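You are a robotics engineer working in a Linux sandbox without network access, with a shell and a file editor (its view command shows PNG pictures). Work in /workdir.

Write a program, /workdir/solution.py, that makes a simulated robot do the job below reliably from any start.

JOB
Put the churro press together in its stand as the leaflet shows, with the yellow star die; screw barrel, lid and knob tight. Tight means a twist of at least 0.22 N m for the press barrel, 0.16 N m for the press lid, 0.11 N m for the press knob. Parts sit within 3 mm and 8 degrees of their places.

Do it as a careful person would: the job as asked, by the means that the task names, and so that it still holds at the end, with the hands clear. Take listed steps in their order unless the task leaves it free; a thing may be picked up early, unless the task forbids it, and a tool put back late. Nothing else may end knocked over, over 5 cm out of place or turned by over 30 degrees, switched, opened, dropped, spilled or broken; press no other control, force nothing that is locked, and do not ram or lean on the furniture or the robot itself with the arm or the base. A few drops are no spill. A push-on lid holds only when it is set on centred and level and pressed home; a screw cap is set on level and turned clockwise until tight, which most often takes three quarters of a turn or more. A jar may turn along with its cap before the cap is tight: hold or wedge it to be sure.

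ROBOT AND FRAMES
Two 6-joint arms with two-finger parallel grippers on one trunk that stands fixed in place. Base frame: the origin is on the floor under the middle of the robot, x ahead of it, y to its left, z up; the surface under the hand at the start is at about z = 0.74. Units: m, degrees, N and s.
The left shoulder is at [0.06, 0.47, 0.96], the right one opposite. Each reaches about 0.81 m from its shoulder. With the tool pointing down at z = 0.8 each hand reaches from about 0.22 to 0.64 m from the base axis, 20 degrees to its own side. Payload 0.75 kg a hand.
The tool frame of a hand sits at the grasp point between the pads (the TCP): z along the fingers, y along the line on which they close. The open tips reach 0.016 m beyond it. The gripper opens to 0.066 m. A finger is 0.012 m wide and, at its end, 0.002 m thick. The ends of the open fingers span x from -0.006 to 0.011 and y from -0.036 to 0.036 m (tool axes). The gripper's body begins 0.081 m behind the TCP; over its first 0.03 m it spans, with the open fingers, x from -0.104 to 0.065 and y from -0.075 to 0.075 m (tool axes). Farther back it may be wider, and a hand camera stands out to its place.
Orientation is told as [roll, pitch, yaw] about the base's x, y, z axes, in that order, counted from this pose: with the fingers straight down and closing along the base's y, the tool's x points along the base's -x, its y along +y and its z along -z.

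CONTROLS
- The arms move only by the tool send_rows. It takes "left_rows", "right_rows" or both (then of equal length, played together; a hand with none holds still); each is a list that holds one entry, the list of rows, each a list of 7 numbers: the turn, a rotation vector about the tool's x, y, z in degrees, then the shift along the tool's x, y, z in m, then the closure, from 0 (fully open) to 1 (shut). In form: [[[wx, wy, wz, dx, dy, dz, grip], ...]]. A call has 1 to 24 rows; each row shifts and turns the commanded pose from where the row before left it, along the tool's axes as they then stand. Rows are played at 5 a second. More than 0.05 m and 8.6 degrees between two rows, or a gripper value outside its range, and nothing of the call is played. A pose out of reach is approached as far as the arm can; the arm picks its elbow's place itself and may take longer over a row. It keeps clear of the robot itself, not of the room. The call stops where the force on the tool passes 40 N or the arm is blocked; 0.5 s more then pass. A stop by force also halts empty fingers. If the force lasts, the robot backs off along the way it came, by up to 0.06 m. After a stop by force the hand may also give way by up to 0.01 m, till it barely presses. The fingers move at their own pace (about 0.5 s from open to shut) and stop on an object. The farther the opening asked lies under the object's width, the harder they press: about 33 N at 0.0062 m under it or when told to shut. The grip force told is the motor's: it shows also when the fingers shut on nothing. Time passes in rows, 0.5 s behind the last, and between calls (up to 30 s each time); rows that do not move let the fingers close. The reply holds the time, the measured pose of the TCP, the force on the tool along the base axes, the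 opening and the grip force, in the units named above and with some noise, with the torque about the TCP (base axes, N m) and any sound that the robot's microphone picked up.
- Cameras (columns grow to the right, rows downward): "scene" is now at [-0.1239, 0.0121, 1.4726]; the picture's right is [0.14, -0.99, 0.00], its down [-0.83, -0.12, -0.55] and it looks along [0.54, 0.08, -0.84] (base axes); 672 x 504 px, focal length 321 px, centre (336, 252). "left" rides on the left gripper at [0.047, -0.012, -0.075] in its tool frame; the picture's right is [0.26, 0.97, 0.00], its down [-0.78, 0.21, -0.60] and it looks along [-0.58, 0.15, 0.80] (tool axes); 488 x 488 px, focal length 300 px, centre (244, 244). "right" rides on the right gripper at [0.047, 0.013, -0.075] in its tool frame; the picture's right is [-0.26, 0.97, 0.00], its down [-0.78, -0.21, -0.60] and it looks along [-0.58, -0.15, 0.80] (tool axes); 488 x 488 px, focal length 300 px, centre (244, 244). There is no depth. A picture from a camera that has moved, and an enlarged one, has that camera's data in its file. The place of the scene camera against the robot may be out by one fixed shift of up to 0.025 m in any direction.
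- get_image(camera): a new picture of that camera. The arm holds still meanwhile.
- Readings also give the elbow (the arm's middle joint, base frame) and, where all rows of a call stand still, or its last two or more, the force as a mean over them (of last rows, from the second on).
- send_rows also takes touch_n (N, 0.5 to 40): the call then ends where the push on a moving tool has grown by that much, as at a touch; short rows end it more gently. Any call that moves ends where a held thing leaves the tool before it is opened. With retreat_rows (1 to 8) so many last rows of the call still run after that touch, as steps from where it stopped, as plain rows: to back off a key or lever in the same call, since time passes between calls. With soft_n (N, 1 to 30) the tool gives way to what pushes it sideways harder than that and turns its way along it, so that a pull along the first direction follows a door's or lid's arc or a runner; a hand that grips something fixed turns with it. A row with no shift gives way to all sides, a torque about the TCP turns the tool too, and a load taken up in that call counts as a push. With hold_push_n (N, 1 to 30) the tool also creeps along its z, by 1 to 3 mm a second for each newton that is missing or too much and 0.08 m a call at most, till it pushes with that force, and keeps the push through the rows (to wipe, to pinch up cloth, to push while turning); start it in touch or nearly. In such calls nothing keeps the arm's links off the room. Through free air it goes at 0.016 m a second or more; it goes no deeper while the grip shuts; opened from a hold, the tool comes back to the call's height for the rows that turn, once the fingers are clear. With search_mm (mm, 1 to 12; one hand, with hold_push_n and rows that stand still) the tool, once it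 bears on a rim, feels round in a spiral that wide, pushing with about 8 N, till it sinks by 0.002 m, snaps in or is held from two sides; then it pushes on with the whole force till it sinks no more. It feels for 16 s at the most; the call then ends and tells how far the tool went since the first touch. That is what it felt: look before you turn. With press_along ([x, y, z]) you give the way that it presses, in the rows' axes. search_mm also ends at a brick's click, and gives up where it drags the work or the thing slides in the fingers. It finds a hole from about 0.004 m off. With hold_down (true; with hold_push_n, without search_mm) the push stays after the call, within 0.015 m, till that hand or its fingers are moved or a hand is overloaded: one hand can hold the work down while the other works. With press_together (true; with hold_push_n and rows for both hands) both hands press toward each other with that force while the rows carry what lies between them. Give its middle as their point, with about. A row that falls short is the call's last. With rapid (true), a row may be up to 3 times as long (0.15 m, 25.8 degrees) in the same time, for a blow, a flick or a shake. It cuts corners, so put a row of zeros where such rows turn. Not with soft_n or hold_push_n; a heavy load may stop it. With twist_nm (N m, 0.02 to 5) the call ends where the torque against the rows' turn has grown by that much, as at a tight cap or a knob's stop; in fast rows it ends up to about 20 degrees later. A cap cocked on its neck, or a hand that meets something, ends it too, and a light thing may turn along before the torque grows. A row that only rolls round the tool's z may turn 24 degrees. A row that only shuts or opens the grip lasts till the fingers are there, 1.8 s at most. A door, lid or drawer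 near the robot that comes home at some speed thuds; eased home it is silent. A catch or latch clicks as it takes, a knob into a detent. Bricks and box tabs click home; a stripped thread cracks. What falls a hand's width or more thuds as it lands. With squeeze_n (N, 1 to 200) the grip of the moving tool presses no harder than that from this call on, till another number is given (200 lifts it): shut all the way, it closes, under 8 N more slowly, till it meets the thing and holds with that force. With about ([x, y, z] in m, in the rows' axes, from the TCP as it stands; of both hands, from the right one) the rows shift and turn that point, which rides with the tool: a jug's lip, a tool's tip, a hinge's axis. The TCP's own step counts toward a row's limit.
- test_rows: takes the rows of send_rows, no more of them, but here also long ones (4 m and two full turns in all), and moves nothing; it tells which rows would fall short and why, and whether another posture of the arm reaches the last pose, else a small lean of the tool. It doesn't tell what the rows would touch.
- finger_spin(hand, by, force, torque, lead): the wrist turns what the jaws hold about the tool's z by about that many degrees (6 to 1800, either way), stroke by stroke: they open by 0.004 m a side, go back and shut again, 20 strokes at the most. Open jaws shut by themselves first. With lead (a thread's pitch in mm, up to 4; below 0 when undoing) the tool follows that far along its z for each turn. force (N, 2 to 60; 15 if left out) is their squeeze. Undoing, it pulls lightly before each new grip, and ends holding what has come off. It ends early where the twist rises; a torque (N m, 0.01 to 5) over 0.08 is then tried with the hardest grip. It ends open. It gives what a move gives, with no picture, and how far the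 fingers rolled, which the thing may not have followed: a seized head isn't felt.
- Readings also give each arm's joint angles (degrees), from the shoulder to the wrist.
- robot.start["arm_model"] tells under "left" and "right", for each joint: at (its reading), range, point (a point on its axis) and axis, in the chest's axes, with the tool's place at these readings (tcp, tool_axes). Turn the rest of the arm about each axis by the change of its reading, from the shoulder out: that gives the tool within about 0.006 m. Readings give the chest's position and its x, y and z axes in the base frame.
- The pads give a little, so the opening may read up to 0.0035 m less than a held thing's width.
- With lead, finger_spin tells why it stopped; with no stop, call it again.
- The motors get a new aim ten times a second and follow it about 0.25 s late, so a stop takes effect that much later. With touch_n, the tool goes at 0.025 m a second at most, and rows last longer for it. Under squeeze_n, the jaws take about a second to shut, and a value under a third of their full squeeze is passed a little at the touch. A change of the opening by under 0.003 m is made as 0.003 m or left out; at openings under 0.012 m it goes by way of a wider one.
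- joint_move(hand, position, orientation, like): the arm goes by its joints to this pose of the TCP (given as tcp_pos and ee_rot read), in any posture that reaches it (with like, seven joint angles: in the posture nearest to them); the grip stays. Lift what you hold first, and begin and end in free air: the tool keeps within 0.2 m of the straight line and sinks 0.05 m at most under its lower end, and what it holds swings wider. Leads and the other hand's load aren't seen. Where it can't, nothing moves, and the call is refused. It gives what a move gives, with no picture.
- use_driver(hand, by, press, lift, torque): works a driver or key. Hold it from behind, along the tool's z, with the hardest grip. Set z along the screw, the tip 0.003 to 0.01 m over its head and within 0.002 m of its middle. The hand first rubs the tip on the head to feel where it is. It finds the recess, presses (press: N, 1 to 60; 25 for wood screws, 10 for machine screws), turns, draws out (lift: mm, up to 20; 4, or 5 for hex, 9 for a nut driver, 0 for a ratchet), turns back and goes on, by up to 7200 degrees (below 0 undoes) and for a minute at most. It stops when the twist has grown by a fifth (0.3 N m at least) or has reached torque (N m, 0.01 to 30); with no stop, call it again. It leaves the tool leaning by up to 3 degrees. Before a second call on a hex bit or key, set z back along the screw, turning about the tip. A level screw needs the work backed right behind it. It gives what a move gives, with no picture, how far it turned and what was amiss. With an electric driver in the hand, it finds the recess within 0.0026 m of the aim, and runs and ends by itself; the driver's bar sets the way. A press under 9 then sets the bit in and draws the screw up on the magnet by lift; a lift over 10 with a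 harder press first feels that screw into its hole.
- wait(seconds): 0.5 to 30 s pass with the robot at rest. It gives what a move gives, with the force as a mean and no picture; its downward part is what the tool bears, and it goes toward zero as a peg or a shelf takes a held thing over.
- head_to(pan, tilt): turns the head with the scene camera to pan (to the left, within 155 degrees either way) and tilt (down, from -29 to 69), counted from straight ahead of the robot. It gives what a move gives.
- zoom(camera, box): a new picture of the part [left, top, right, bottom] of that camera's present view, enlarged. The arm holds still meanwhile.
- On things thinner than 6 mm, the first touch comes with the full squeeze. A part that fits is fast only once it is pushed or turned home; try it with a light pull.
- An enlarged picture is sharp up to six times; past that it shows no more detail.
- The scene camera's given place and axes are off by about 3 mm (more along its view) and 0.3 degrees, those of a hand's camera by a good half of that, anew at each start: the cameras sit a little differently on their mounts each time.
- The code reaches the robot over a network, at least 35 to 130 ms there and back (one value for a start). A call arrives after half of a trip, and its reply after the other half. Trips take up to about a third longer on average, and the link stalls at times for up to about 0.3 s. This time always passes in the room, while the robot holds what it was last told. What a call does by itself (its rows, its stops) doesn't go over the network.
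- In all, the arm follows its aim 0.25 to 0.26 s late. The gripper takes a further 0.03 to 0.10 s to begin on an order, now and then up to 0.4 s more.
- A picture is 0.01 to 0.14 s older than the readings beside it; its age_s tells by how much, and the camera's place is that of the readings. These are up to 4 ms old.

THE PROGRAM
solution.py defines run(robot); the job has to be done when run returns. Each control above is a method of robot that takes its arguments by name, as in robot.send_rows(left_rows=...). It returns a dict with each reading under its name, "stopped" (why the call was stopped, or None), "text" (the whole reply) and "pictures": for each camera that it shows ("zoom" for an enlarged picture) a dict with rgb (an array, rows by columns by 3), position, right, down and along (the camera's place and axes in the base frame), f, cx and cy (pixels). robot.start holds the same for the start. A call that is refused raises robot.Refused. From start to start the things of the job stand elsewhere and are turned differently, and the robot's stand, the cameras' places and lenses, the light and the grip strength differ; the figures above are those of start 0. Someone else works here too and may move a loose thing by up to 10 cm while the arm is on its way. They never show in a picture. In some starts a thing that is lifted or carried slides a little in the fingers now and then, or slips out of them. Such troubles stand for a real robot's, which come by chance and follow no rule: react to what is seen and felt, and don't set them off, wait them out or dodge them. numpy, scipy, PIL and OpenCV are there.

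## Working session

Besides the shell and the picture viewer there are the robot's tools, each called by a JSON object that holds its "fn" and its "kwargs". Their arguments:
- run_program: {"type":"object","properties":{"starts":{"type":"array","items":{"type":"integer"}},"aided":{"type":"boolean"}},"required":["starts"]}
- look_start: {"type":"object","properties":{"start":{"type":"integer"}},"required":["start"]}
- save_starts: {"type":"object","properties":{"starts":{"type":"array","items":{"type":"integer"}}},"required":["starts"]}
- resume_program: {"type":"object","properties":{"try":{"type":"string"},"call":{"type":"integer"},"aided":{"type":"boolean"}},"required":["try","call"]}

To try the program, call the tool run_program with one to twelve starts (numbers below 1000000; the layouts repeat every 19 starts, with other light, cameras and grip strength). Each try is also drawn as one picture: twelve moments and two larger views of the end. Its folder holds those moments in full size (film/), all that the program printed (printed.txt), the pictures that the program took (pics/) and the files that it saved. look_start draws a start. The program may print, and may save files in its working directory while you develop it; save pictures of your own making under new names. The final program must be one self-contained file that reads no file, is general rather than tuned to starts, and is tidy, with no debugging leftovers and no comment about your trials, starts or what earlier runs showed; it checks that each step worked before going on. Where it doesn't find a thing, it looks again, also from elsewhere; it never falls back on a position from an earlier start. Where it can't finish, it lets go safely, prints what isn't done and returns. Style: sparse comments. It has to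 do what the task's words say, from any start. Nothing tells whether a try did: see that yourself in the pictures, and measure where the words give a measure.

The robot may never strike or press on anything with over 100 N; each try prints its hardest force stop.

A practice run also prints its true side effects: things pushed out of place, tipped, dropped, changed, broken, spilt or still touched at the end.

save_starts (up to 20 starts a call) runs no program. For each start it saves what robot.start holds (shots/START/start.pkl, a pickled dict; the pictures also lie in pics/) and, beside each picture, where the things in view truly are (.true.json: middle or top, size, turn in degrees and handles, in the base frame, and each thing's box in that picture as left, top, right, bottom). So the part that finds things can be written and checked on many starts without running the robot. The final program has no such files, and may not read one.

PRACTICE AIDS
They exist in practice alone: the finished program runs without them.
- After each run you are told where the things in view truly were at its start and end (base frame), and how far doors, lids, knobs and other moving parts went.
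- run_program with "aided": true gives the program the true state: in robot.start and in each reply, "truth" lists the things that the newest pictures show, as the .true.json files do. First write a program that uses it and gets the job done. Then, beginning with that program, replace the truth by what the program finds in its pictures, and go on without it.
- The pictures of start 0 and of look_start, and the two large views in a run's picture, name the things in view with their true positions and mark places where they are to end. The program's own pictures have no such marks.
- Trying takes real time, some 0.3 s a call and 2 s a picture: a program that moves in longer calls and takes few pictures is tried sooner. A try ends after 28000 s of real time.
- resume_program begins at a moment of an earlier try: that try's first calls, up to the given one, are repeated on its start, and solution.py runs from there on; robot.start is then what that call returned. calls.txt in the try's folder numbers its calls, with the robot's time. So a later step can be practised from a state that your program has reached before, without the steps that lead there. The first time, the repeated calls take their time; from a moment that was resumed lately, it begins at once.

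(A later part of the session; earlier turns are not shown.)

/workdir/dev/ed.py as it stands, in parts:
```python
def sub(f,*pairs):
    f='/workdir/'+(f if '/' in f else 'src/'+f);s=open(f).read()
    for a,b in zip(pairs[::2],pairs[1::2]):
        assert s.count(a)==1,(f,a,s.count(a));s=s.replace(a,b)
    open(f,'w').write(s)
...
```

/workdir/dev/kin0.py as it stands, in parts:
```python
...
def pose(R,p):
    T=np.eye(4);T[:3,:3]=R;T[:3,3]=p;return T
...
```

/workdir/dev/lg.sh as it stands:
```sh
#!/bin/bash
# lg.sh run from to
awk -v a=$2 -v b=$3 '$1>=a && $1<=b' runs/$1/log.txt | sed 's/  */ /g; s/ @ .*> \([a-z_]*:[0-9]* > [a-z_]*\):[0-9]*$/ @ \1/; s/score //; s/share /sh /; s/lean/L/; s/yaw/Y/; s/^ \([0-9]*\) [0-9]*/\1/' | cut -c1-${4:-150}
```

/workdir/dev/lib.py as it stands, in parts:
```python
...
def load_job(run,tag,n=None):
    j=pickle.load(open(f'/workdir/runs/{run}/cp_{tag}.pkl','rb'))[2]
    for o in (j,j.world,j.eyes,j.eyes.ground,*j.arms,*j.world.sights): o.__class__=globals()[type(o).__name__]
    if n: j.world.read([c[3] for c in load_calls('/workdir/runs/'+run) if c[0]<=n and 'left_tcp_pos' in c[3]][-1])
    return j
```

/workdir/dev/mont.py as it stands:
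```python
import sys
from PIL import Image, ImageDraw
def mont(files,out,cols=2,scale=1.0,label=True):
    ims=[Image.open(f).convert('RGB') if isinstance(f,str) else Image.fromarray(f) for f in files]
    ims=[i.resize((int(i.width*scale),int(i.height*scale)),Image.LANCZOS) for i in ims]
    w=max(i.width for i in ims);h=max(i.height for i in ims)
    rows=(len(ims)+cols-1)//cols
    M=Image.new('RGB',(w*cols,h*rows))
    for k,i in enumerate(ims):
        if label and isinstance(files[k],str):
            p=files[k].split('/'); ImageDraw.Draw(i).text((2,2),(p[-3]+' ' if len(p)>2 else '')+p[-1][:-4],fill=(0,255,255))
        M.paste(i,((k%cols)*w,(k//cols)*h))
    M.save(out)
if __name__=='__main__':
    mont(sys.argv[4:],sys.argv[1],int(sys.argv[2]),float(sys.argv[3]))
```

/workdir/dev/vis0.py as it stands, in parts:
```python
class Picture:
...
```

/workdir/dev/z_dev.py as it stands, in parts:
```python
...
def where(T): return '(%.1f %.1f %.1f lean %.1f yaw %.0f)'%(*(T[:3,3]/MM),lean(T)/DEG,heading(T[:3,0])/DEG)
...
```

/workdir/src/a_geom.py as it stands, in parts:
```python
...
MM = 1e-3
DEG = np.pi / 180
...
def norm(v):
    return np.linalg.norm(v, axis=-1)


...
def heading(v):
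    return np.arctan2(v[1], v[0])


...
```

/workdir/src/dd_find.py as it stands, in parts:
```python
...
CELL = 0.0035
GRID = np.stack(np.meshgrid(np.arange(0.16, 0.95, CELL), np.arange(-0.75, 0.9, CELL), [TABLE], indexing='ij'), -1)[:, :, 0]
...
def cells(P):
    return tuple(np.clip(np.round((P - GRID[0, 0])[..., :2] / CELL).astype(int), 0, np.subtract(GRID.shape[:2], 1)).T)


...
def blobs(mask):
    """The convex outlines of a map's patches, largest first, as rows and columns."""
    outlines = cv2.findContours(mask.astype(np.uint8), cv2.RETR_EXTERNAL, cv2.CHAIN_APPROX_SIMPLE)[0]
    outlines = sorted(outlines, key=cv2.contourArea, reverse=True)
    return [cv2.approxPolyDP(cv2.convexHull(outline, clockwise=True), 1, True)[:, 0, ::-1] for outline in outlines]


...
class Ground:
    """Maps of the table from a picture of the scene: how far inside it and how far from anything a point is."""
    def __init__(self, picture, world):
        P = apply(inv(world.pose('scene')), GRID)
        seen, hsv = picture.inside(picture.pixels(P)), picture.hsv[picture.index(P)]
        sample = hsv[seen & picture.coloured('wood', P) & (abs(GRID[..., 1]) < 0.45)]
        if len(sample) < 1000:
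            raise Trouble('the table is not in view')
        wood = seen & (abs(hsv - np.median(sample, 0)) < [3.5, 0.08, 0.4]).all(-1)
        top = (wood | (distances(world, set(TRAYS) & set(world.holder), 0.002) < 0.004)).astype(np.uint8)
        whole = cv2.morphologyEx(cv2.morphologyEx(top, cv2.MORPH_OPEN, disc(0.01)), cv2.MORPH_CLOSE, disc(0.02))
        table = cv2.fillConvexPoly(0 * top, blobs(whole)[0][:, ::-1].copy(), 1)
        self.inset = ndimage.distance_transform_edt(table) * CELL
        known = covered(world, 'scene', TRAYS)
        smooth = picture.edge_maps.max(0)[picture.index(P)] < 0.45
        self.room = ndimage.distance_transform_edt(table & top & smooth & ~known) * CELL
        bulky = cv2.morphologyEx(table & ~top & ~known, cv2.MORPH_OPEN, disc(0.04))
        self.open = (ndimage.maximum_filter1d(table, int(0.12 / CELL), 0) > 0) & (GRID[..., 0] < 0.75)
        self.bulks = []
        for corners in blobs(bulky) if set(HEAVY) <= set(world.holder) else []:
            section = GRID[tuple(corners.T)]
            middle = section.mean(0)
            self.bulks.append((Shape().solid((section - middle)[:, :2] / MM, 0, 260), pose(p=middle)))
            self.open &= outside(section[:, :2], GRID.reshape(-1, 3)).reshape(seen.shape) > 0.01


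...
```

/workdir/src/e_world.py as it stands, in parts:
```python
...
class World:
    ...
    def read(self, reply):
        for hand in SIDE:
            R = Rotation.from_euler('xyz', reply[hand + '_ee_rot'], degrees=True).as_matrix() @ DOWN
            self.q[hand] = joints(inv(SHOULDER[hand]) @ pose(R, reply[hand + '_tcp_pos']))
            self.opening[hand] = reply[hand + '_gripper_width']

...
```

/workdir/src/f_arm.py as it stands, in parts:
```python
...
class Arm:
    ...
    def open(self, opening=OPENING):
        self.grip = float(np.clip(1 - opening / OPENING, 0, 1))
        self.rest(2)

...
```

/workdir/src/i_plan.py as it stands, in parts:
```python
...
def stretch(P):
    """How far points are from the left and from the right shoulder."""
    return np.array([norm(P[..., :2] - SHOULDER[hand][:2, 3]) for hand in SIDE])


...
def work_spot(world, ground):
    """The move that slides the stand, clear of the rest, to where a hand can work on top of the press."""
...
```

View /workdir/v/a.png

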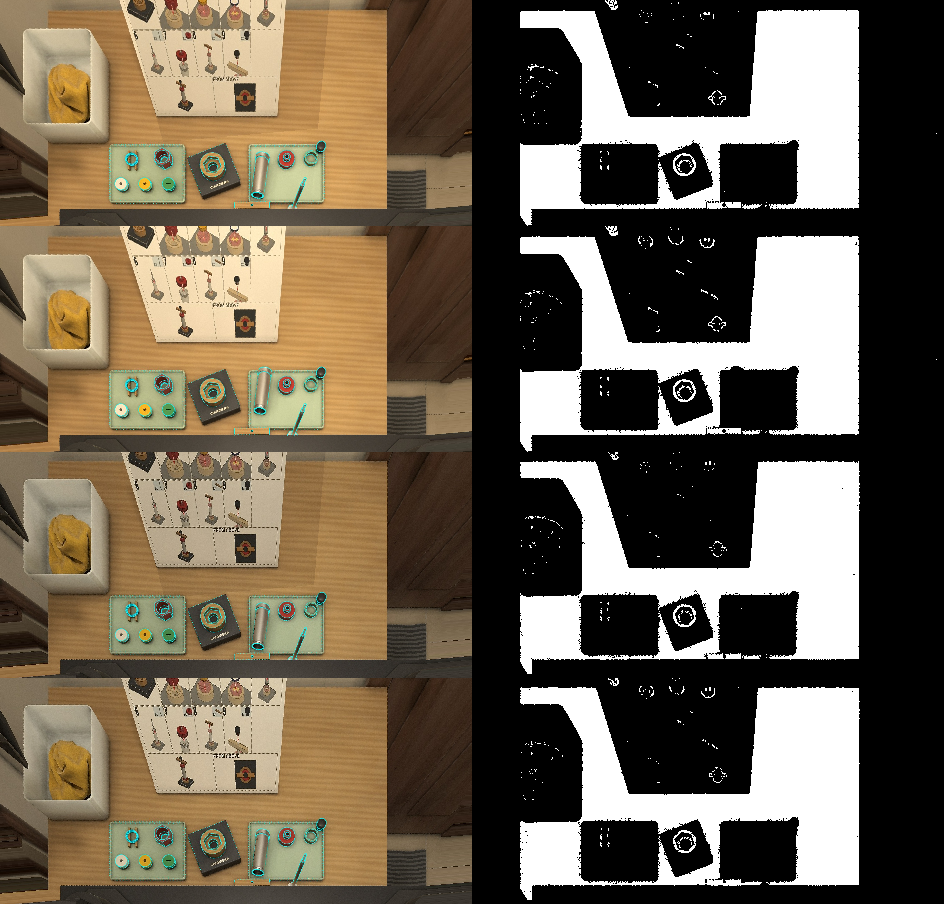

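```bash
cd /workdir && export OPENBLAS_NUM_THREADS=1 && sed -n '/^SHAPES/,$p' src/c_shapes.py && cat dev/ed.py && cat > dev/e1.py <<'E'
exec(open('/workdir/dev/ed.py').read())
sub('dd_find.py',"""        wood = seen & (abs(hsv - np.median(sample, 0)) < [3.5, 0.08, 0.4]).all(-1)
""","""        tint = hsv - np.median(sample, 0)
        glare = np.clip(tint[..., 2:] / 0.1, 0, 1) * [3.5, -0.05, 0]
        wood = seen & (abs(tint - glare) < [3.5, 0.08, 0.4] + abs(glare)).all(-1)
""","""        table = cv2.fillConvexPoly(0 * top, blobs(whole)[0][:, ::-1].copy(), 1)
""","""        patches = blobs(whole)
        corners = np.vstack([patch for patch in patches if cv2.contourArea(patch) > 0.15 * cv2.contourArea(patches[0])])
        table = cv2.fillConvexPoly(0 * top, cv2.convexHull(corners[:, ::-1].copy()), 1)
""")
E
python3 dev/e1.py; cat > dev/y5.py <<'E'
exec(open('/workdir/dev/lib.py').read())
done=set()
for d in sorted(glob.glob('/workdir/runs/0[23]*'))[::-1]:
    s=int(d.split('start')[1])%19
    if s in done: continue
    try: j=load_job(os.path.basename(d),'prepare');f=j.eyes.focal['scene']
    except Exception as e: continue
    fn=sorted(glob.glob(d+'/fit/*_survey.jpg'))
    if len(fn)<2: continue
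    done.add(s);w=j.world
    P=Picture(dict(rgb=cv2.imread(fn[1])[...,::-1].copy(),f=4*f,cx=(336-84)*4,cy=(252-120)*4))
    g=Ground(P,w);S=w.pose('stand');m=work_spot(w,g)
    plate = (abs(np.stack(np.mgrid[-32:33, -32:33], -1) * CELL @ S[:2, :2]) < 0.07).all(-1).astype(np.uint8)
    sd=ndimage.distance_transform_edt(g.inset>0)*CELL-ndimage.distance_transform_edt(g.inset==0)*CELL
    er=cv2.erode(sd.astype(np.float32),plate)
    out=[s,os.path.basename(d),'yaw %.0f'%(heading(S[:3,0])/DEG%90),S[:2,3].round(2),'old',((S[:3,3]+m)[:2]/MM).round(),'%.3f'%stretch(S[:3,3]+m).min(),'corner inset %.0f'%(er[cells(S[:3,3]+m)]/MM)]
    g.inset=np.where(er>0.001,1,0);m=work_spot(w,g)
    print(*out,'new',((S[:3,3]+m)[:2]/MM).round(),'%.3f'%stretch(S[:3,3]+m).min())
E
python3 dev/y5.py | sort -n
```

```text
SHAPES = model_parts()
SHAPES.update(model_others(SHAPES['die']))
SYMMETRY = {'stand': 180, 'ring': 60, 'bar': 180, 'tray': 180, 'second tray': 180}
TALL = ('barrel', 'piston')
TRAYS = ('tray', 'second tray')
HEAVY = ('stand', *TRAYS)
ROUGH = ('piston holder', 'die holder', *TRAYS)


def sub(f,*pairs):
    f='/workdir/'+(f if '/' in f else 'src/'+f);s=open(f).read()
    for a,b in zip(pairs[::2],pairs[1::2]):
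        assert s.count(a)==1,(f,a,s.count(a));s=s.replace(a,b)
    open(f,'w').write(s)
def cut(f,a,b,new):
    f='/workdir/'+(f if '/' in f else 'src/'+f);s=open(f).read();i=s.index(a);j=s.index(b,i) if b else len(s);open(f,'w').write(s[:i]+new+s[j:])
0 036_start133 yaw 67 [0.51 0.09] old [311. 121.] 0.429 corner inset -4 new [314. 121.] 0.431
1 029_start96 yaw 80 [0.52 0.05] old [283.  83.] 0.446 corner inset -21 new [304.  79.] 0.460
2 036_start135 yaw 85 [ 0.49 -0.01] old [286. -40.] 0.486 corner inset -14 new [300. -40.] 0.493
3 036_start136 yaw 87 [ 0.32 -0.01] old [272. -50.] 0.470 corner inset -10 new [283. -50.] 0.475
4 036_start137 yaw 11 [0.31 0.1 ] old [297. 111.] 0.430 corner inset -4 new [300. 114.] 0.429
5 029_start100 yaw 4 [0.38 0.21] old [376. 209.] 0.410 corner inset 80 new [376. 209.] 0.410
6 036_start139 yaw 6 [0.52 0.05] old [286.  69.] 0.460 corner inset -18 new [304.  69.] 0.469
7 036_start140 yaw 14 [0.29 0.04] old [290.  62.] 0.468 corner inset -24 new [294.  42.] 0.488
8 036_start141 yaw 75 [0.53 0.04] old [279.  79.] 0.448 corner inset -24 new [304.  76.] 0.463
9 036_start142 yaw 86 [0.41 0.1 ] old [321. 128.] 0.430 corner inset 35 new [321. 128.] 0.430
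10 036_start143 yaw 21 [0.34 0.15] old [341. 146.] 0.429 corner inset 56 new [341. 146.] 0.429
11 036_start144 yaw 80 [0.58 0.03] old [297.  93.] 0.445 corner inset -21 new [321.  86.] 0.464
12 031_start126 yaw 2 [0.43 0.  ] old [325. -43.] 0.502 corner inset -10 new [335. -43.] 0.508
13 036_start146 yaw 87 [0.48 0.14] old [374. 177.] 0.429 corner inset 87 new [374. 177.] 0.429
14 031_start128 yaw 2 [ 0.47 -0.01] old [279. -47.] 0.477 corner inset -10 new [290. -47.] 0.482
15 036_start148 yaw 9 [ 0.5 -0. ] old [279. -57.] 0.467 corner inset -21 new [300. -54.] 0.481
16 031_start130 yaw 2 [0.46 0.05] old [283.  72.] 0.456 corner inset -10 new [293.  72.] 0.461
17 029_start112 yaw 89 [0.53 0.13] old [377. 181.] 0.429 corner inset 35 new [377. 181.] 0.429
18 031_start113 yaw 70 [0.37 0.14] old [353. 156.] 0.429 corner inset 45 new [353. 156.] 0.429
```

```bash
cd /workdir && cat > dev/e1.py <<'E'
exec(open('/workdir/dev/ed.py').read())
sub('i_plan.py',"""    plate = (abs(np.stack(np.mgrid[-32:33, -32:33], -1) * CELL @ S[:2, :2]) < 0.07).all(-1).astype(np.uint8)
    room = cv2.erode(others.astype(np.float32), plate)
    spots = GRID[(ground.inset > 0.06) & (room > 0.004) & (norm(GRID - S[:3, 3]) < 0.35)]
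""","""    square = abs(np.stack(np.mgrid[-32:33, -32:33], -1) * CELL @ S[:2, :2]).max(-1)
    room = cv2.erode(others, np.uint8(square < 0.07))
    feet_on_table = cv2.erode(ground.inset, np.uint8(square < 0.064)) > 0
    spots = GRID[feet_on_table & (room > 0.004) & (norm(GRID - S[:3, 3]) < 0.35)]
""")
E
python3 dev/e1.py; dev/lg.sh 036_start135 0 2000 170 | grep -E "TROUBLE|DROP|STOP"; dev/lg.sh 036_start135 876 884 170;  dev/lg.sh 036_start141 0 2000 170 | grep -E "TROUBLE|DROP|STOP|FIND knob|PICK knob|in hand knob"
```

```text
264 DROP seal 0.92
266 STOP left DEV drop left joints allow a turn about the tool's z of: [250.0, -90.0]
267 TROUBLE the left arm was stopped @ follow:990 > play
494 DROP piston 0.99
496 STOP right DEV drop right joints allow a turn about the tool's z of: [160.0, -180.0]
497 TROUBLE the right arm was stopped @ follow:990 > play
524 TROUBLE something is in the way of the right hand @ take_hold:1570 > seize
550 TROUBLE something is in the way of the right hand @ take_hold:1570 > seize
883 TROUBLE the piston is not where it was @ mount:1876 > insert:1708
876 lower [ 0.08 0.41 0.59 -0.00 -0.15 -0.19] pushed 0.0 [2.3, 2.6, 5.9]
877 CLOSED bar 20.9 22.9 [ 0.07 0.28 0.78 -0.10 -0.05 -0.20]
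879 see bar right 0.90 sh 0.47 chi 0.5 [ 0.12 -0.21 -0.16 -0.40 -0.29 -0.00] (395.1 -207.8 782.2 L 0.4 Y 92)
879 in hand bar 20.9 (-44.9 0.1 -17.8 L 0.5 Y -0) TRUE@879 [0.394, -0.209, 0.79] y-88 t0
881 travel right [ 63. 12. 81. 0. 88. 160.] miss [ 0.11 -0.07 1.07 -0. -1.01 -0.18]
882 see stand scene 0.95 sh 0.57 chi 0.1 [ 0.11 0.06 -0.11 0.02 -0.03 -0.03] (291.6 -39.3 739.9 L 0.0 Y 85)
883 see stand right 0.97 sh 0.10 chi 3.9 [-0.56 0.54 0.26 0.18 -0.06 -0.02] (290.9 -38.8 740.3 L 0.2 Y 85)
883 hidden piston scene
883 hidden piston right
883 TROUBLE the piston is not where it was @ mount:1876 > insert:1708
13 FIND knob scene 0.79 (303.2 -237.5 739.9 L 1.2 Y 0) TRUE@13 [0.304, -0.247, 0.753] y160 t0
582 DROP lid 0.15
584 STOP right DEV drop right joints allow a turn about the tool's z of: [220.0, -130.0]
585 TROUBLE the right arm was stopped @ follow:990 > play
930 PICK knob (305.3 -247.4 739.2 L 1.7 Y 0) TRUE@930 [0.304, -0.247, 0.753] y160 t0
943 in hand knob 28.2 (-4.2 0.2 -28.9 L 14.6 Y 31) TRUE@943 [0.303, -0.251, 0.792] y160 t0
943 DROP knob 0.30
945 STOP right DEV drop right joints allow a turn about the tool's z of: [100.0, -240.0]
946 TROUBLE the right arm was stopped @ follow:990 > play
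958 FIND knob scene 0.75 (261.5 -229.8 748.6 L 7.4 Y 0) TRUE@943 [0.303, -0.251, 0.792] y160 t0
964 PICK knob (270.7 -234.4 730.2 L 0.6 Y -0) TRUE@943 [0.303, -0.251, 0.792] y160 t0
978 in hand knob 28.2 (-8.0 -0.8 -26.9 L 25.1 Y -132) TRUE@978 [0.271, -0.235, 0.793] y57 t180
1011 1352 PICK knob (381.6 38.5 728.9 L 12.0 Y 134) TRUE@1011 [0.384, 0.039, 0.753] y-169 t180
1025 1369 in hand knob 27.5 (0.4 0.4 -27.9 L 0.2 Y 135) TRUE@1025 [0.385, 0.04, 0.792] y-169 t180
1032 1376 in hand knob 27.5 (4.9 0.2 -25.4 L 18.8 Y 133) TRUE@1032 [0.253, 0.101, 1.026] y-92 t167
1065 1422 in hand knob 26.9 (3.5 -0.5 -21.4 L 17.0 Y 133) TRUE@1065 [0.248, 0.094, 1.029] y-78 t173
1094 1456 in hand knob 26.9 (4.0 4.2 -20.0 L 22.5 Y 131) TRUE@1094 [0.247, 0.095, 1.025] y-78 t174
1124 1498 in hand knob 26.9 (2.7 -0.7 -21.2 L 16.9 Y 133) TRUE@1124 [0.252, 0.1, 1.022] y-90 t166
1154 1537 in hand knob 26.9 (3.0 -0.6 -21.3 L 17.0 Y 133) TRUE@1154 [0.247, 0.094, 1.024] y-78 t174
1183 1572 in hand knob 25.8 (2.1 1.4 -18.6 L 17.8 Y 132) TRUE@1183 [0.249, 0.095, 1.029] y-78 t174
1212 1606 in hand knob 25.8 (4.2 -0.6 -16.1 L 22.8 Y 133) TRUE@1212 [0.252, 0.102, 1.027] y-91 t172
1234 1639 TROUBLE the knob does not go into its place @ mount:1876 > insert:1719
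1268 1687 TROUBLE the knob is not where it was @ pick:1591 > hover
1278 1694 FIND knob scene 0.85 (414.1 -4.8 765.7 L 179.2 Y -60) TRUE@1278 [0.413, -0.006, 0.753] y-64 t180
1282 1715 PICK knob (413.5 -4.4 766.1 L 178.3 Y -60) TRUE@1282 [0.413, -0.006, 0.753] y-64 t180
1297 1736 in hand knob 28.2 (-10.7 0.3 -0.6 L 135.7 Y 21) TRUE@1297 [0.415, -0.006, 0.791] y-64 t179
1324 1779 PICK knob (416.9 -51.2 755.1 L 93.9 Y 168) TRUE@1324 [0.417, -0.038, 0.755] y62 t97
1340 1806 in hand knob 28.2 (-13.6 -0.2 -25.3 L 44.9 Y 141) TRUE@1340 [0.417, -0.039, 0.788] y59 t96
1369 1850 PICK knob (386.1 32.4 739.9 L 0.1 Y 30) TRUE@1369 [0.387, 0.032, 0.753] y51 t0
1385 1870 in hand knob 28.2 (-1.1 -0.2 -28.2 L 0.6 Y 91) TRUE@1385 [0.387, 0.032, 0.791] y51 t0
1393 1878 in hand knob 28.2 (-0.8 -0.3 -28.3 L 0.3 Y 91) TRUE@1393 [0.254, 0.105, 1.014] y-172 t1
```

```bash
cd /workdir && dev/lg.sh 036_start142 150 260 170 | grep -E "TROUBLE|DROP|STOP|die |PLAN|CLOSED" | grep -v "green\|white\|holder" | head -30; ls runs/036_start142/fit | grep "_die.jpg" | sed -n 8,16p;  dev/lg.sh 036_start143 880 995 170 | grep -E "TROUBLE|DROP|STOP|knob|ROUTE|travel|SOUND| lid| bar " | head -50
```

```text
158 CLOSED ring 50.0 23.3 [ 0.48 -1.39 0.95 -0.36 -0.43 -0.35]
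189 STEP mount die cpu 62
196 see die scene 0.96 sh 0.99 chi 0.1 [ 0.65 0.48 -1.00 -0.06 0.01 -0.01] (370.3 345.3 745.9 L 8.6 Y 0)
196 PLAN die left tilt 0 cost 1.1 (direct 1.1, first 0.4 last 0.4) 0
199 see die left 0.93 sh 1.00 chi 1.1 [-0.11 -0.43 0.46 -0.11 -0.09 -0.01] (369.6 344.5 747.2 L 8.8 Y 0)
199 PICK die (369.4 344.6 747.4 L 8.7 Y 0) TRUE@199 [0.372, 0.348, 0.756] y133 t9
210 CLOSED die 39.4 19.5 [-0.94 1.47 -0.01 -0.14 -0.45 0.48]
212 see die left 0.97 sh 0.78 chi 1.1 [ 0.55 -0.34 -0.51 0.29 -0.08 0.04] (369.3 342.6 785.8 L 8.6 Y 0)
212 in hand die 39.4 (-1.2 0.2 -29.6 L 0.6 Y 45) TRUE@212 [0.371, 0.346, 0.795] y133 t9
212 DROP die 0.97
214 STOP left DEV drop left joints allow a turn about the tool's z of: [160.0, -180.0]
215 TROUBLE the left arm was stopped @ follow:990 > play
228 see die scene 0.84 sh 0.41 chi 118.4 [ 3.46 5.75 9.91 16.72 -10.06 -0.41] (323.0 136.4 783.5 L 19.5 Y 89)
228 FIND die scene None TRUE@228 [0.326, 0.138, 0.792] y153 t44
234 FIND die left 0.99 (320.0 130.5 789.3 L 2.4 Y -0) TRUE@234 [0.326, 0.138, 0.792] y153 t44
237 see die scene 0.77 sh 0.69 chi 22.4 [-1.25 -0.14 -0.08 1.15 -4.93 0.26] (318.8 130.4 789.2 L 2.8 Y 0)
238 PLAN die left tilt 0 cost 1.5 (direct 1.5, first 1.1 last 0.4) 0
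241 see die left 0.89 sh 0.74 chi 8.5 [-1.00 -0.23 2.44 0.10 0.66 0.02] (319.2 130.4 789.0 L 1.2 Y 0)
241 PICK die (319.9 130.6 787.2 L 1.8 Y 0) TRUE@241 [0.326, 0.138, 0.792] y153 t44
250 CLOSED die 50.2 17.8 [-0.23 -0.54 1.31 -0.22 -0.43 -0.01]
250 TROUBLE the fingers missed the die @ take_hold:1570 > seize
0196_scene_die.jpg
0199_left_die.jpg
0212_left_die.jpg
0228_scene_die.jpg
0237_scene_die.jpg
0241_left_die.jpg
0263_scene_die.jpg
0267_left_die.jpg
0289_scene_die.jpg
887 CLOSED knob 30.1 27.3 [-2.92 0.68 -0.98 0.57 1.14 -0.63]
889 see knob left 0.29 sh 0.72 chi 0.7 [ 0.07 0.43 0.41 -0.18 0.09 -0.09] (303.3 390.3 776.2 L 59.0 Y -42)
890 see knob left 0.52 sh 0.76 chi 43.0 [ 1.16 3.52 -2.34 -4.16 3.64 0.10] (304.4 393.3 773.5 L 53.7 Y -42)
890 hidden knob scene
890 hidden knob scene
890 TROUBLE the knob has slipped @ pick:1596 > still_held
891 SOUND left joints allow a turn about the tool's z of: [270.0, -70.0] | heard: thud
892 SOUND left joints allow a turn about the tool's z of: [270.0, -70.0] | heard: thud | stopped in row 6 (left hand): the held thing left the tool; the commanded pose is
892 STOP left stopped in row 6 (left hand): the held thing left the tool; the commanded pose is now the measured one left joints allow a turn about the tool's z of: [270.
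893 TROUBLE the left arm was stopped @ follow:990 > play
898 ROUTE relaxed 0.6 0.4
900 travel left [ 5. -22. 109. -0. 94. 5.] miss [ 0.07 -0.14 -0.02 -0.1 0.17 0.37]
906 FIND knob scene 0.74 (339.3 -352.7 754.9 L 63.8 Y 171) TRUE@906 [0.347, -0.345, 0.753] y165 t64
906 PLAN knob right tilt 15 cost 5.8 (direct inf, first 0.4 last 0.4) (254.5 72.5 740.0 L 0.0 Y 0)
908 travel right [ 47. 41. 95. -28. 86. -21.] miss [-0.4 0.68 -0.54 -0.27 -0.33 -0.37]
909 see knob right 0.88 sh 1.00 chi 16.1 [ 5.51 -4.24 -7.81 1.56 -1.34 2.27] (344.8 -357.0 747.1 L 62.1 Y 173)
909 PICK knob (344.6 -356.5 747.4 L 62.3 Y 173) TRUE@909 [0.347, -0.345, 0.753] y165 t64
916 TROUBLE something is in the way of the right hand @ take_hold:1570 > seize
922 travel right [ -4. -21. 108. -0. 93. -4.] miss [ 0.63 1.34 -0.61 -0.44 -0.26 0.5 ]
928 see knob scene 0.79 sh 1.00 chi 0.9 [ 0.20 0.15 -0.01 -0.14 -0.04 0.10] (344.8 -356.4 747.4 L 62.4 Y 173)
928 PLAN knob right tilt 30 cost 6.0 (direct inf, first 0.6 last 0.4) (251.0 79.5 740.0 L 0.0 Y 0)
930 travel right [ 43. 30. 109. -26. 68. -25.] miss [-0.41 1.07 -0.71 -0.21 0.13 -0.22]
931 see knob right 0.79 sh 1.00 chi 1.0 [-0.20 -0.01 0.08 0.09 -0.03 0.03] (344.4 -356.4 747.6 L 62.3 Y 173)
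931 PICK knob (344.6 -356.4 747.5 L 62.3 Y 173) TRUE@931 [0.347, -0.345, 0.753] y165 t64
941 CLOSED knob 28.3 27.9 [-0.51 0.57 0.42 0.17 0.27 -0.12]
943 see knob right 0.76 sh 0.68 chi 0.6 [ 0.11 -0.07 -0.08 -0.54 -0.10 0.30] (344.5 -357.2 785.5 L 63.1 Y 174)
943 in hand knob 28.3 (-9.4 0.0 -28.1 L 30.3 Y 90) TRUE@943 [0.347, -0.345, 0.791] y165 t65
944 travel right [ 64. 44. 80. 31. 38. -64.] miss [-0.14 1.02 -0.66 -0.21 0.7 0.04]
945 see knob scene 0.84 sh 0.38 chi 16.7 [ 2.87 -0.83 0.45 -1.90 -7.55 -4.13] (253.8 76.9 768.1 L 7.6 Y -169)
946 see knob right 0.77 sh 0.68 chi 0.4 [-0.01 0.12 -0.12 -0.03 -0.24 0.01] (251.1 77.7 767.7 L 1.0 Y -165)
959 SET DOWN knob (252.1 80.1 740.0 L 0.0 Y -165) TRUE@959 [0.253, 0.081, 0.753] y176 t0
961 travel right [ -4. -21. 108. -0. 93. -4.] miss [ 0.67 1.07 -0.51 -0.41 -0.39 0.55]
967 see knob scene 0.81 sh 1.00 chi 0.2 [ 0.19 0.78 -0.05 -0.03 0.21 -0.00] (252.3 80.9 739.9 L 0.2 Y -165)
967 PLAN knob left tilt 0 cost 0.9 (direct 0.9, first 0.4 last 0.4) 0
968 ROUTE relaxed 0.6 0.4
970 travel left [-65. 29. 98. 3. 53. 72.] miss [-0.09 0.25 -0.01 0.32 -0. -0.3 ]
971 see knob left 0.85 sh 1.00 chi 2.2 [ 0.01 0.40 -0.18 0.06 0.02 0.00] (252.2 81.1 739.8 L 0.1 Y -165)
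971 PICK knob (252.3 80.9 739.8 L 0.1 Y -165) TRUE@971 [0.253, 0.081, 0.753] y176 t0
981 CLOSED knob 28.3 27.6 [ 0.88 -0.37 0.68 -0.86 -0.21 0.20]
983 see knob left 0.95 sh 0.68 chi 0.9 [-0.17 0.22 0.59 0.44 -0.13 -0.00] (251.3 82.7 778.6 L 0.7 Y -165)
983 in hand knob 28.3 (-0.2 0.0 -27.5 L 0.7 Y -30) TRUE@983 [0.252, 0.082, 0.791] y177 t0
985 travel left [ -53. 8. 85. 3. 87. -146.] miss [ 0.13 0.27 0.17 -0.22 -0.15 0.46]
989 TROUBLE the piston is not where it was @ mount:1876 > insert:1708
989 ROUTE relaxed 0.6 0.4
991 travel left [-42. 13. 130. 2. 37. -55.] miss [-0.08 0.32 -0.08 0.35 -0.03 -0.63]
992 see knob scene 0.74 sh 0.33 chi 8.5 [ 0.26 0.25 0.03 1.45 -1.03 -0.01] (289.8 269.3 773.5 L 2.0 Y -15)
993 see knob left 0.96 sh 0.68 chi 0.4 [-0.10 -0.05 0.19 -0.25 0.18 0.00] (289.5 269.1 773.7 L 0.6 Y -15)
```

```bash
cd /workdir && dev/lg.sh 036_start143 855 995 170 | grep -E "DROP|FIND|PICK|stand|piston|PLAN" | grep -v holder| head -30; python3 dev/mont.py v/a.png 3 0.7 runs/036_start142/fit/0237_scene_die.jpg runs/036_start142/fit/0241_left_die.jpg runs/036_start143/fit/0889_left_knob.jpg runs/036_start143/fit/0890_left_knob.jpg runs/036_start143/fit/0986_scene_stand.jpg runs/036_start143/fit/0945_scene_knob.jpg; python3 - <<'E'
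import cv2,numpy as np
a=[cv2.imread('/workdir/runs/036_start143/fit/%04d_survey.jpg'%n)[250:800,400:1500] for n in(906,967)]
cv2.imwrite('/workdir/v/b.png',cv2.resize(np.hstack(a),None,fx=.6,fy=.6))
E
```

```text
869 see stand scene 0.97 sh 0.56 chi 0.4 [ 0.01 0.13 0.01 -0.02 0.02 -0.03] (340.3 146.8 740.0 L 0.1 Y 111)
869 FIND knob scene 0.80 (300.0 386.6 753.1 L 73.2 Y -48) TRUE@869 [0.347, -0.345, 0.753] y165 t64
869 PLAN knob left tilt 45 cost 14.0 (direct inf, first 1.2 last 0.4) (268.5 -141.0 746.0 L 0.0 Y 0)
875 PICK knob (303.0 391.1 740.6 L 59.4 Y -42) TRUE@875 [0.347, -0.345, 0.753] y165 t64
906 see stand scene 0.86 sh 0.56 chi 0.9 [-0.00 0.20 0.07 -0.02 0.02 -0.03] (340.2 146.9 740.1 L 0.1 Y 111)
906 FIND tray scene None None
906 FIND second tray scene None None
906 FIND green die scene 0.94 (461.0 -155.5 738.5 L 0.0 Y -0) None
906 FIND white die scene None None
906 FIND knob scene 0.74 (339.3 -352.7 754.9 L 63.8 Y 171) TRUE@906 [0.347, -0.345, 0.753] y165 t64
906 PLAN knob right tilt 15 cost 5.8 (direct inf, first 0.4 last 0.4) (254.5 72.5 740.0 L 0.0 Y 0)
909 PICK knob (344.6 -356.5 747.4 L 62.3 Y 173) TRUE@909 [0.347, -0.345, 0.753] y165 t64
928 see stand scene 0.83 sh 0.56 chi 0.8 [ 0.00 0.18 0.07 -0.04 0.02 -0.03] (340.2 146.9 740.1 L 0.1 Y 111)
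928 FIND tray scene 0.71 (303.9 -136.3 740.0 L 0.0 Y -2) None
928 FIND second tray scene None None
928 FIND white die scene None None
928 PLAN knob right tilt 30 cost 6.0 (direct inf, first 0.6 last 0.4) (251.0 79.5 740.0 L 0.0 Y 0)
931 PICK knob (344.6 -356.4 747.5 L 62.3 Y 173) TRUE@931 [0.347, -0.345, 0.753] y165 t64
967 see stand scene 0.84 sh 0.56 chi 0.7 [-0.00 0.17 0.08 -0.04 0.01 -0.03] (340.2 146.9 740.1 L 0.1 Y 111)
967 FIND second tray scene None None
967 FIND white die scene None None
967 PLAN knob left tilt 0 cost 0.9 (direct 0.9, first 0.4 last 0.4) 0
971 PICK knob (252.3 80.9 739.8 L 0.1 Y -165) TRUE@971 [0.253, 0.081, 0.753] y176 t0
986 see stand scene 0.86 sh 0.56 chi 1.0 [ 0.01 0.19 -0.01 -0.05 0.02 -0.11] (340.2 146.7 740.0 L 0.1 Y 111)
987 see stand left 0.73 sh 0.27 chi 0.9 [-0.29 0.18 -0.07 0.01 -0.03 -0.07] (339.9 146.7 740.0 L 0.0 Y 111)
988 see piston scene 0.30 sh 0.12 chi 72.4 [ 2.87 7.35 2.80 -0.15 0.03 -0.00] (343.1 153.9 794.8 L 0.2 Y 111)
989 see piston left 0.16 sh 0.14 chi 10.1 [-0.02 4.55 3.21 0.08 -0.03 -0.00] (340.2 151.1 795.2 L 0.0 Y 111)
989 TROUBLE the piston is not where it was @ mount:1876 > insert:1708
```

View /workdir/v/a.png

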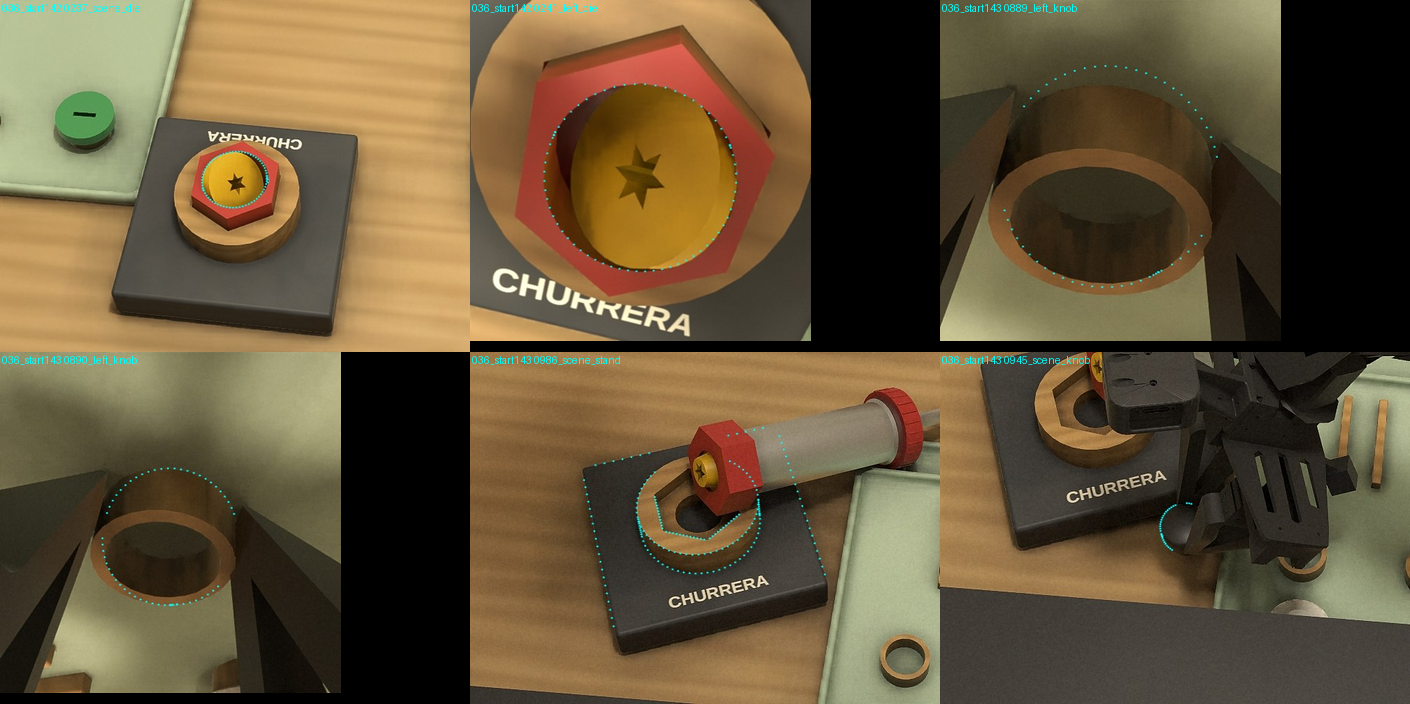

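View /workdir/v/b.png

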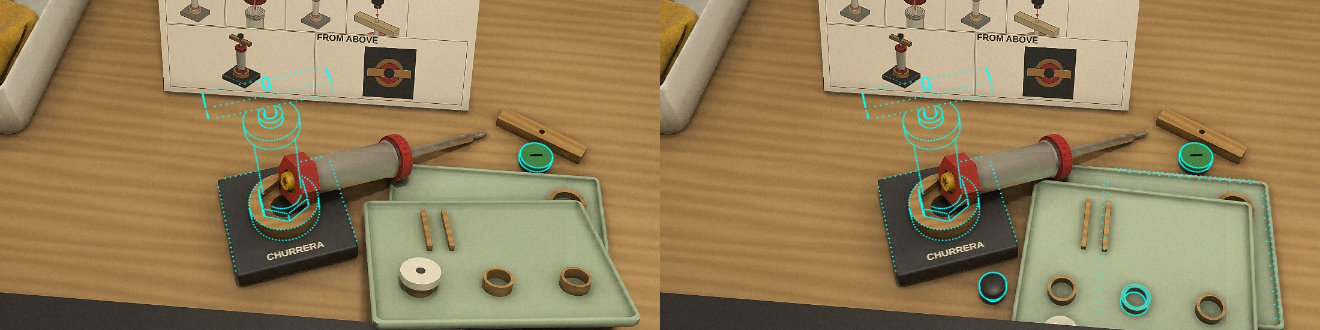

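```bash
cd /workdir && dev/lg.sh 036_start143 0 890 170 | grep -E "knob|die holder" | cut -c1-110 | head -40; grep -n "knob\|holder" src/c_shapes.py; grep -h "FIND die holder" runs/0[23]*/log.txt | awk '{print $7}' | sort | uniq -c | tr '\n' ' '
```

```text
13 FIND knob scene 0.83 (432.5 -221.4 744.1 L 0.8 Y 0) TRUE@13 [0.42, -0.216, 0.759] y155 t0
13 FIND die holder scene None None
65 see knob scene 0.83 sh 0.98 chi 0.4 [ 0.99 -0.41 -1.09 -0.27 -0.60 -0.00] (422.9 -218.2 742.9 L 1.5 Y 0)
65 FIND die holder scene None None
71 see knob scene 0.84 sh 0.99 chi 0.2 [ 0.86 -0.39 -0.99 -0.25 -0.35 -0.00] (423.0 -218.2 742.7 L 1.5 Y 0)
71 FIND die holder scene None None
125 see knob scene 0.84 sh 0.99 chi 0.1 [ 0.76 -0.26 -0.88 0.06 -0.25 0.00] (423.1 -217.9 742.3 L 1.4 Y 0)
125 FIND die holder scene None None
176 see knob scene 0.87 sh 0.79 chi 0.0 [ 0.89 -0.38 -1.09 -0.06 -0.18 0.00] (423.3 -218.0 741.9 L 1.4 Y 0)
176 FIND die holder scene 0.97 (290.7 376.9 750.7 L 0.0 Y 0) None
220 see knob scene 0.86 sh 0.79 chi 0.0 [ 0.97 -0.39 -1.19 -0.08 -0.14 -0.00] (423.4 -218.1 741.6 L 1.4 Y 0)
220 see die holder scene 0.96 sh 1.00 chi 0.0 [-2.02 -1.73 3.50 0.23 -0.13 0.00] (288.6 375.2 754.2 L 0.3 Y 0)
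253 see knob scene 0.81 sh 0.99 chi 0.5 [ 0.49 -0.39 -0.68 -0.16 -0.09 -0.00] (423.0 -218.2 742.0 L 1.4 Y 0)
253 see die holder scene 0.97 sh 1.00 chi 0.0 [-1.87 -1.63 3.24 0.18 -0.17 0.00] (288.7 375.2 754.0 L 0.3 Y 0)
279 see knob scene 0.80 sh 0.98 chi 42.3 [ 0.16 -1.25 0.10 0.09 -0.26 0.00] (422.8 -219.1 742.6 L 1.5 Y 0)
279 see die holder scene 0.97 sh 1.00 chi 0.0 [-1.35 -1.13 2.31 0.28 -0.11 0.00] (289.2 375.7 753.1 L 0.3 Y 0)
322 see knob scene 0.82 sh 0.99 chi 48.6 [-0.15 -1.19 0.51 0.15 -0.20 0.00] (422.3 -218.9 743.5 L 1.4 Y 0)
322 see die holder scene 0.97 sh 1.00 chi 0.0 [-1.34 -1.17 2.35 0.17 -0.27 0.00] (289.2 375.7 753.2 L 0.3 Y -0
363 see knob scene 0.84 sh 0.99 chi 44.5 [ 0.61 -1.44 -0.49 0.21 -0.21 0.01] (422.3 -218.7 743.2 L 1.4 Y 0)
363 see die holder scene 0.97 sh 1.00 chi 0.0 [-1.44 -1.27 2.50 0.05 -0.15 0.00] (288.2 375.8 753.3 L 0.2 Y 0)
502 see knob scene 0.83 sh 0.99 chi 41.4 [ 0.74 -1.47 -0.65 0.09 -0.23 0.00] (421.5 -218.8 743.6 L 1.5 Y 0)
502 see die holder scene 0.97 sh 1.00 chi 0.0 [-1.66 -1.45 2.88 0.13 -0.14 0.00] (287.5 375.5 753.7 L 0.2 Y 0)
579 see knob scene 0.82 sh 0.99 chi 39.2 [ 1.23 -1.66 -1.34 0.05 -0.23 0.00] (421.7 -218.9 743.3 L 1.5 Y 0)
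579 see die holder scene 0.97 sh 1.00 chi 0.0 [-1.52 -1.30 2.58 0.16 -0.04 0.00] (287.6 375.6 753.4 L 0.2 Y 0)
618 see knob scene 0.81 sh 0.99 chi 33.1 [ 1.13 -1.49 -1.21 0.15 -0.27 0.01] (421.4 -218.7 743.8 L 1.5 Y 0)
618 see die holder scene 0.97 sh 1.00 chi 0.0 [-1.58 -1.36 2.73 0.20 -0.05 0.00] (287.6 375.5 753.6 L 0.2 Y 0)
778 see knob scene 0.83 sh 0.99 chi 27.3 [ 1.75 -1.67 -2.10 0.11 -0.20 0.01] (421.6 -218.9 743.4 L 1.5 Y 0)
778 see die holder scene 0.96 sh 1.00 chi 0.0 [-1.36 -1.16 2.34 0.18 -0.05 0.00] (287.8 375.8 753.3 L 0.2 Y 0)
831 STEP mount knob cpu 200
838 see knob scene 0.82 sh 0.99 chi 8.9 [ 1.91 -1.35 -2.37 0.02 -0.14 0.00] (421.5 -218.8 743.6 L 1.5 Y 0)
838 see die holder scene 0.97 sh 1.00 chi 0.0 [-1.46 -1.24 2.50 0.17 -0.04 0.00] (287.7 375.6 753.4 L 0.2 Y 0)
838 PLAN knob right tilt 0 cost 5.5 (direct inf, first 0.4 last 0.4) (268.5 -1.0 746.0 L 0.0 Y 0)
841 see knob right 0.88 sh 1.00 chi 6.1 [-0.88 -0.21 0.63 0.00 -0.03 -0.00] (419.1 -218.0 746.1 L 1.4 Y 0)
841 PICK knob (419.1 -217.6 746.5 L 1.4 Y 0) TRUE@841 [0.42, -0.218, 0.759] y155 t0
852 CLOSED knob 28.3 27.8 [ 0.23 1.21 1.09 0.26 -0.25 0.12]
854 see knob right 0.83 sh 0.64 chi 0.6 [ 0.65 -0.16 -0.05 0.17 0.08 0.00] (418.5 -219.2 782.6 L 1.2 Y 0)
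854 in hand knob 28.3 (0.6 0.1 -27.4 L 0.4 Y 15) TRUE@854 [0.42, -0.219, 0.795] y155 t0
854 DROP knob 0.71
869 see die holder scene 0.97 sh 1.00 chi 0.0 [-1.54 -1.32 2.63 0.08 -0.01 0.00] (287.7 375.5 753.6 L 0.1 Y 0)
869 FIND knob scene 0.80 (300.0 386.6 753.1 L 73.2 Y -48) TRUE@869 [0.347, -0.345, 0.753] y165 t64
149:        'knob': Shape().solid(14.1, 14.1, 23.4).solid(14.85, 14.1, 22).solid(9.4, 0, 16).rim(14.85, 24.2, 64, 2.2)
157:    holders = {name: Shape().solid(r, 0, z, hole).rim(r, z, 48).rim(hole, z, 48).rim(r, 0, 48).rim(hole, 0, 48)
158:               for name, r, hole, z in (('piston holder', 22.8, 18.8, 12), ('die holder', 15.2, 12.2, 12))}
159:    return {'tray': tray, 'second tray': tray, 'green die': die, 'white die': die, **holders}
168:ROUGH = ('piston holder', 'die holder', *TRAYS)
      2 0.90       2 0.91       1 0.92       2 0.93       4 0.94       8 0.95      27 0.96      18 0.97       1 0.98      73 None 
```

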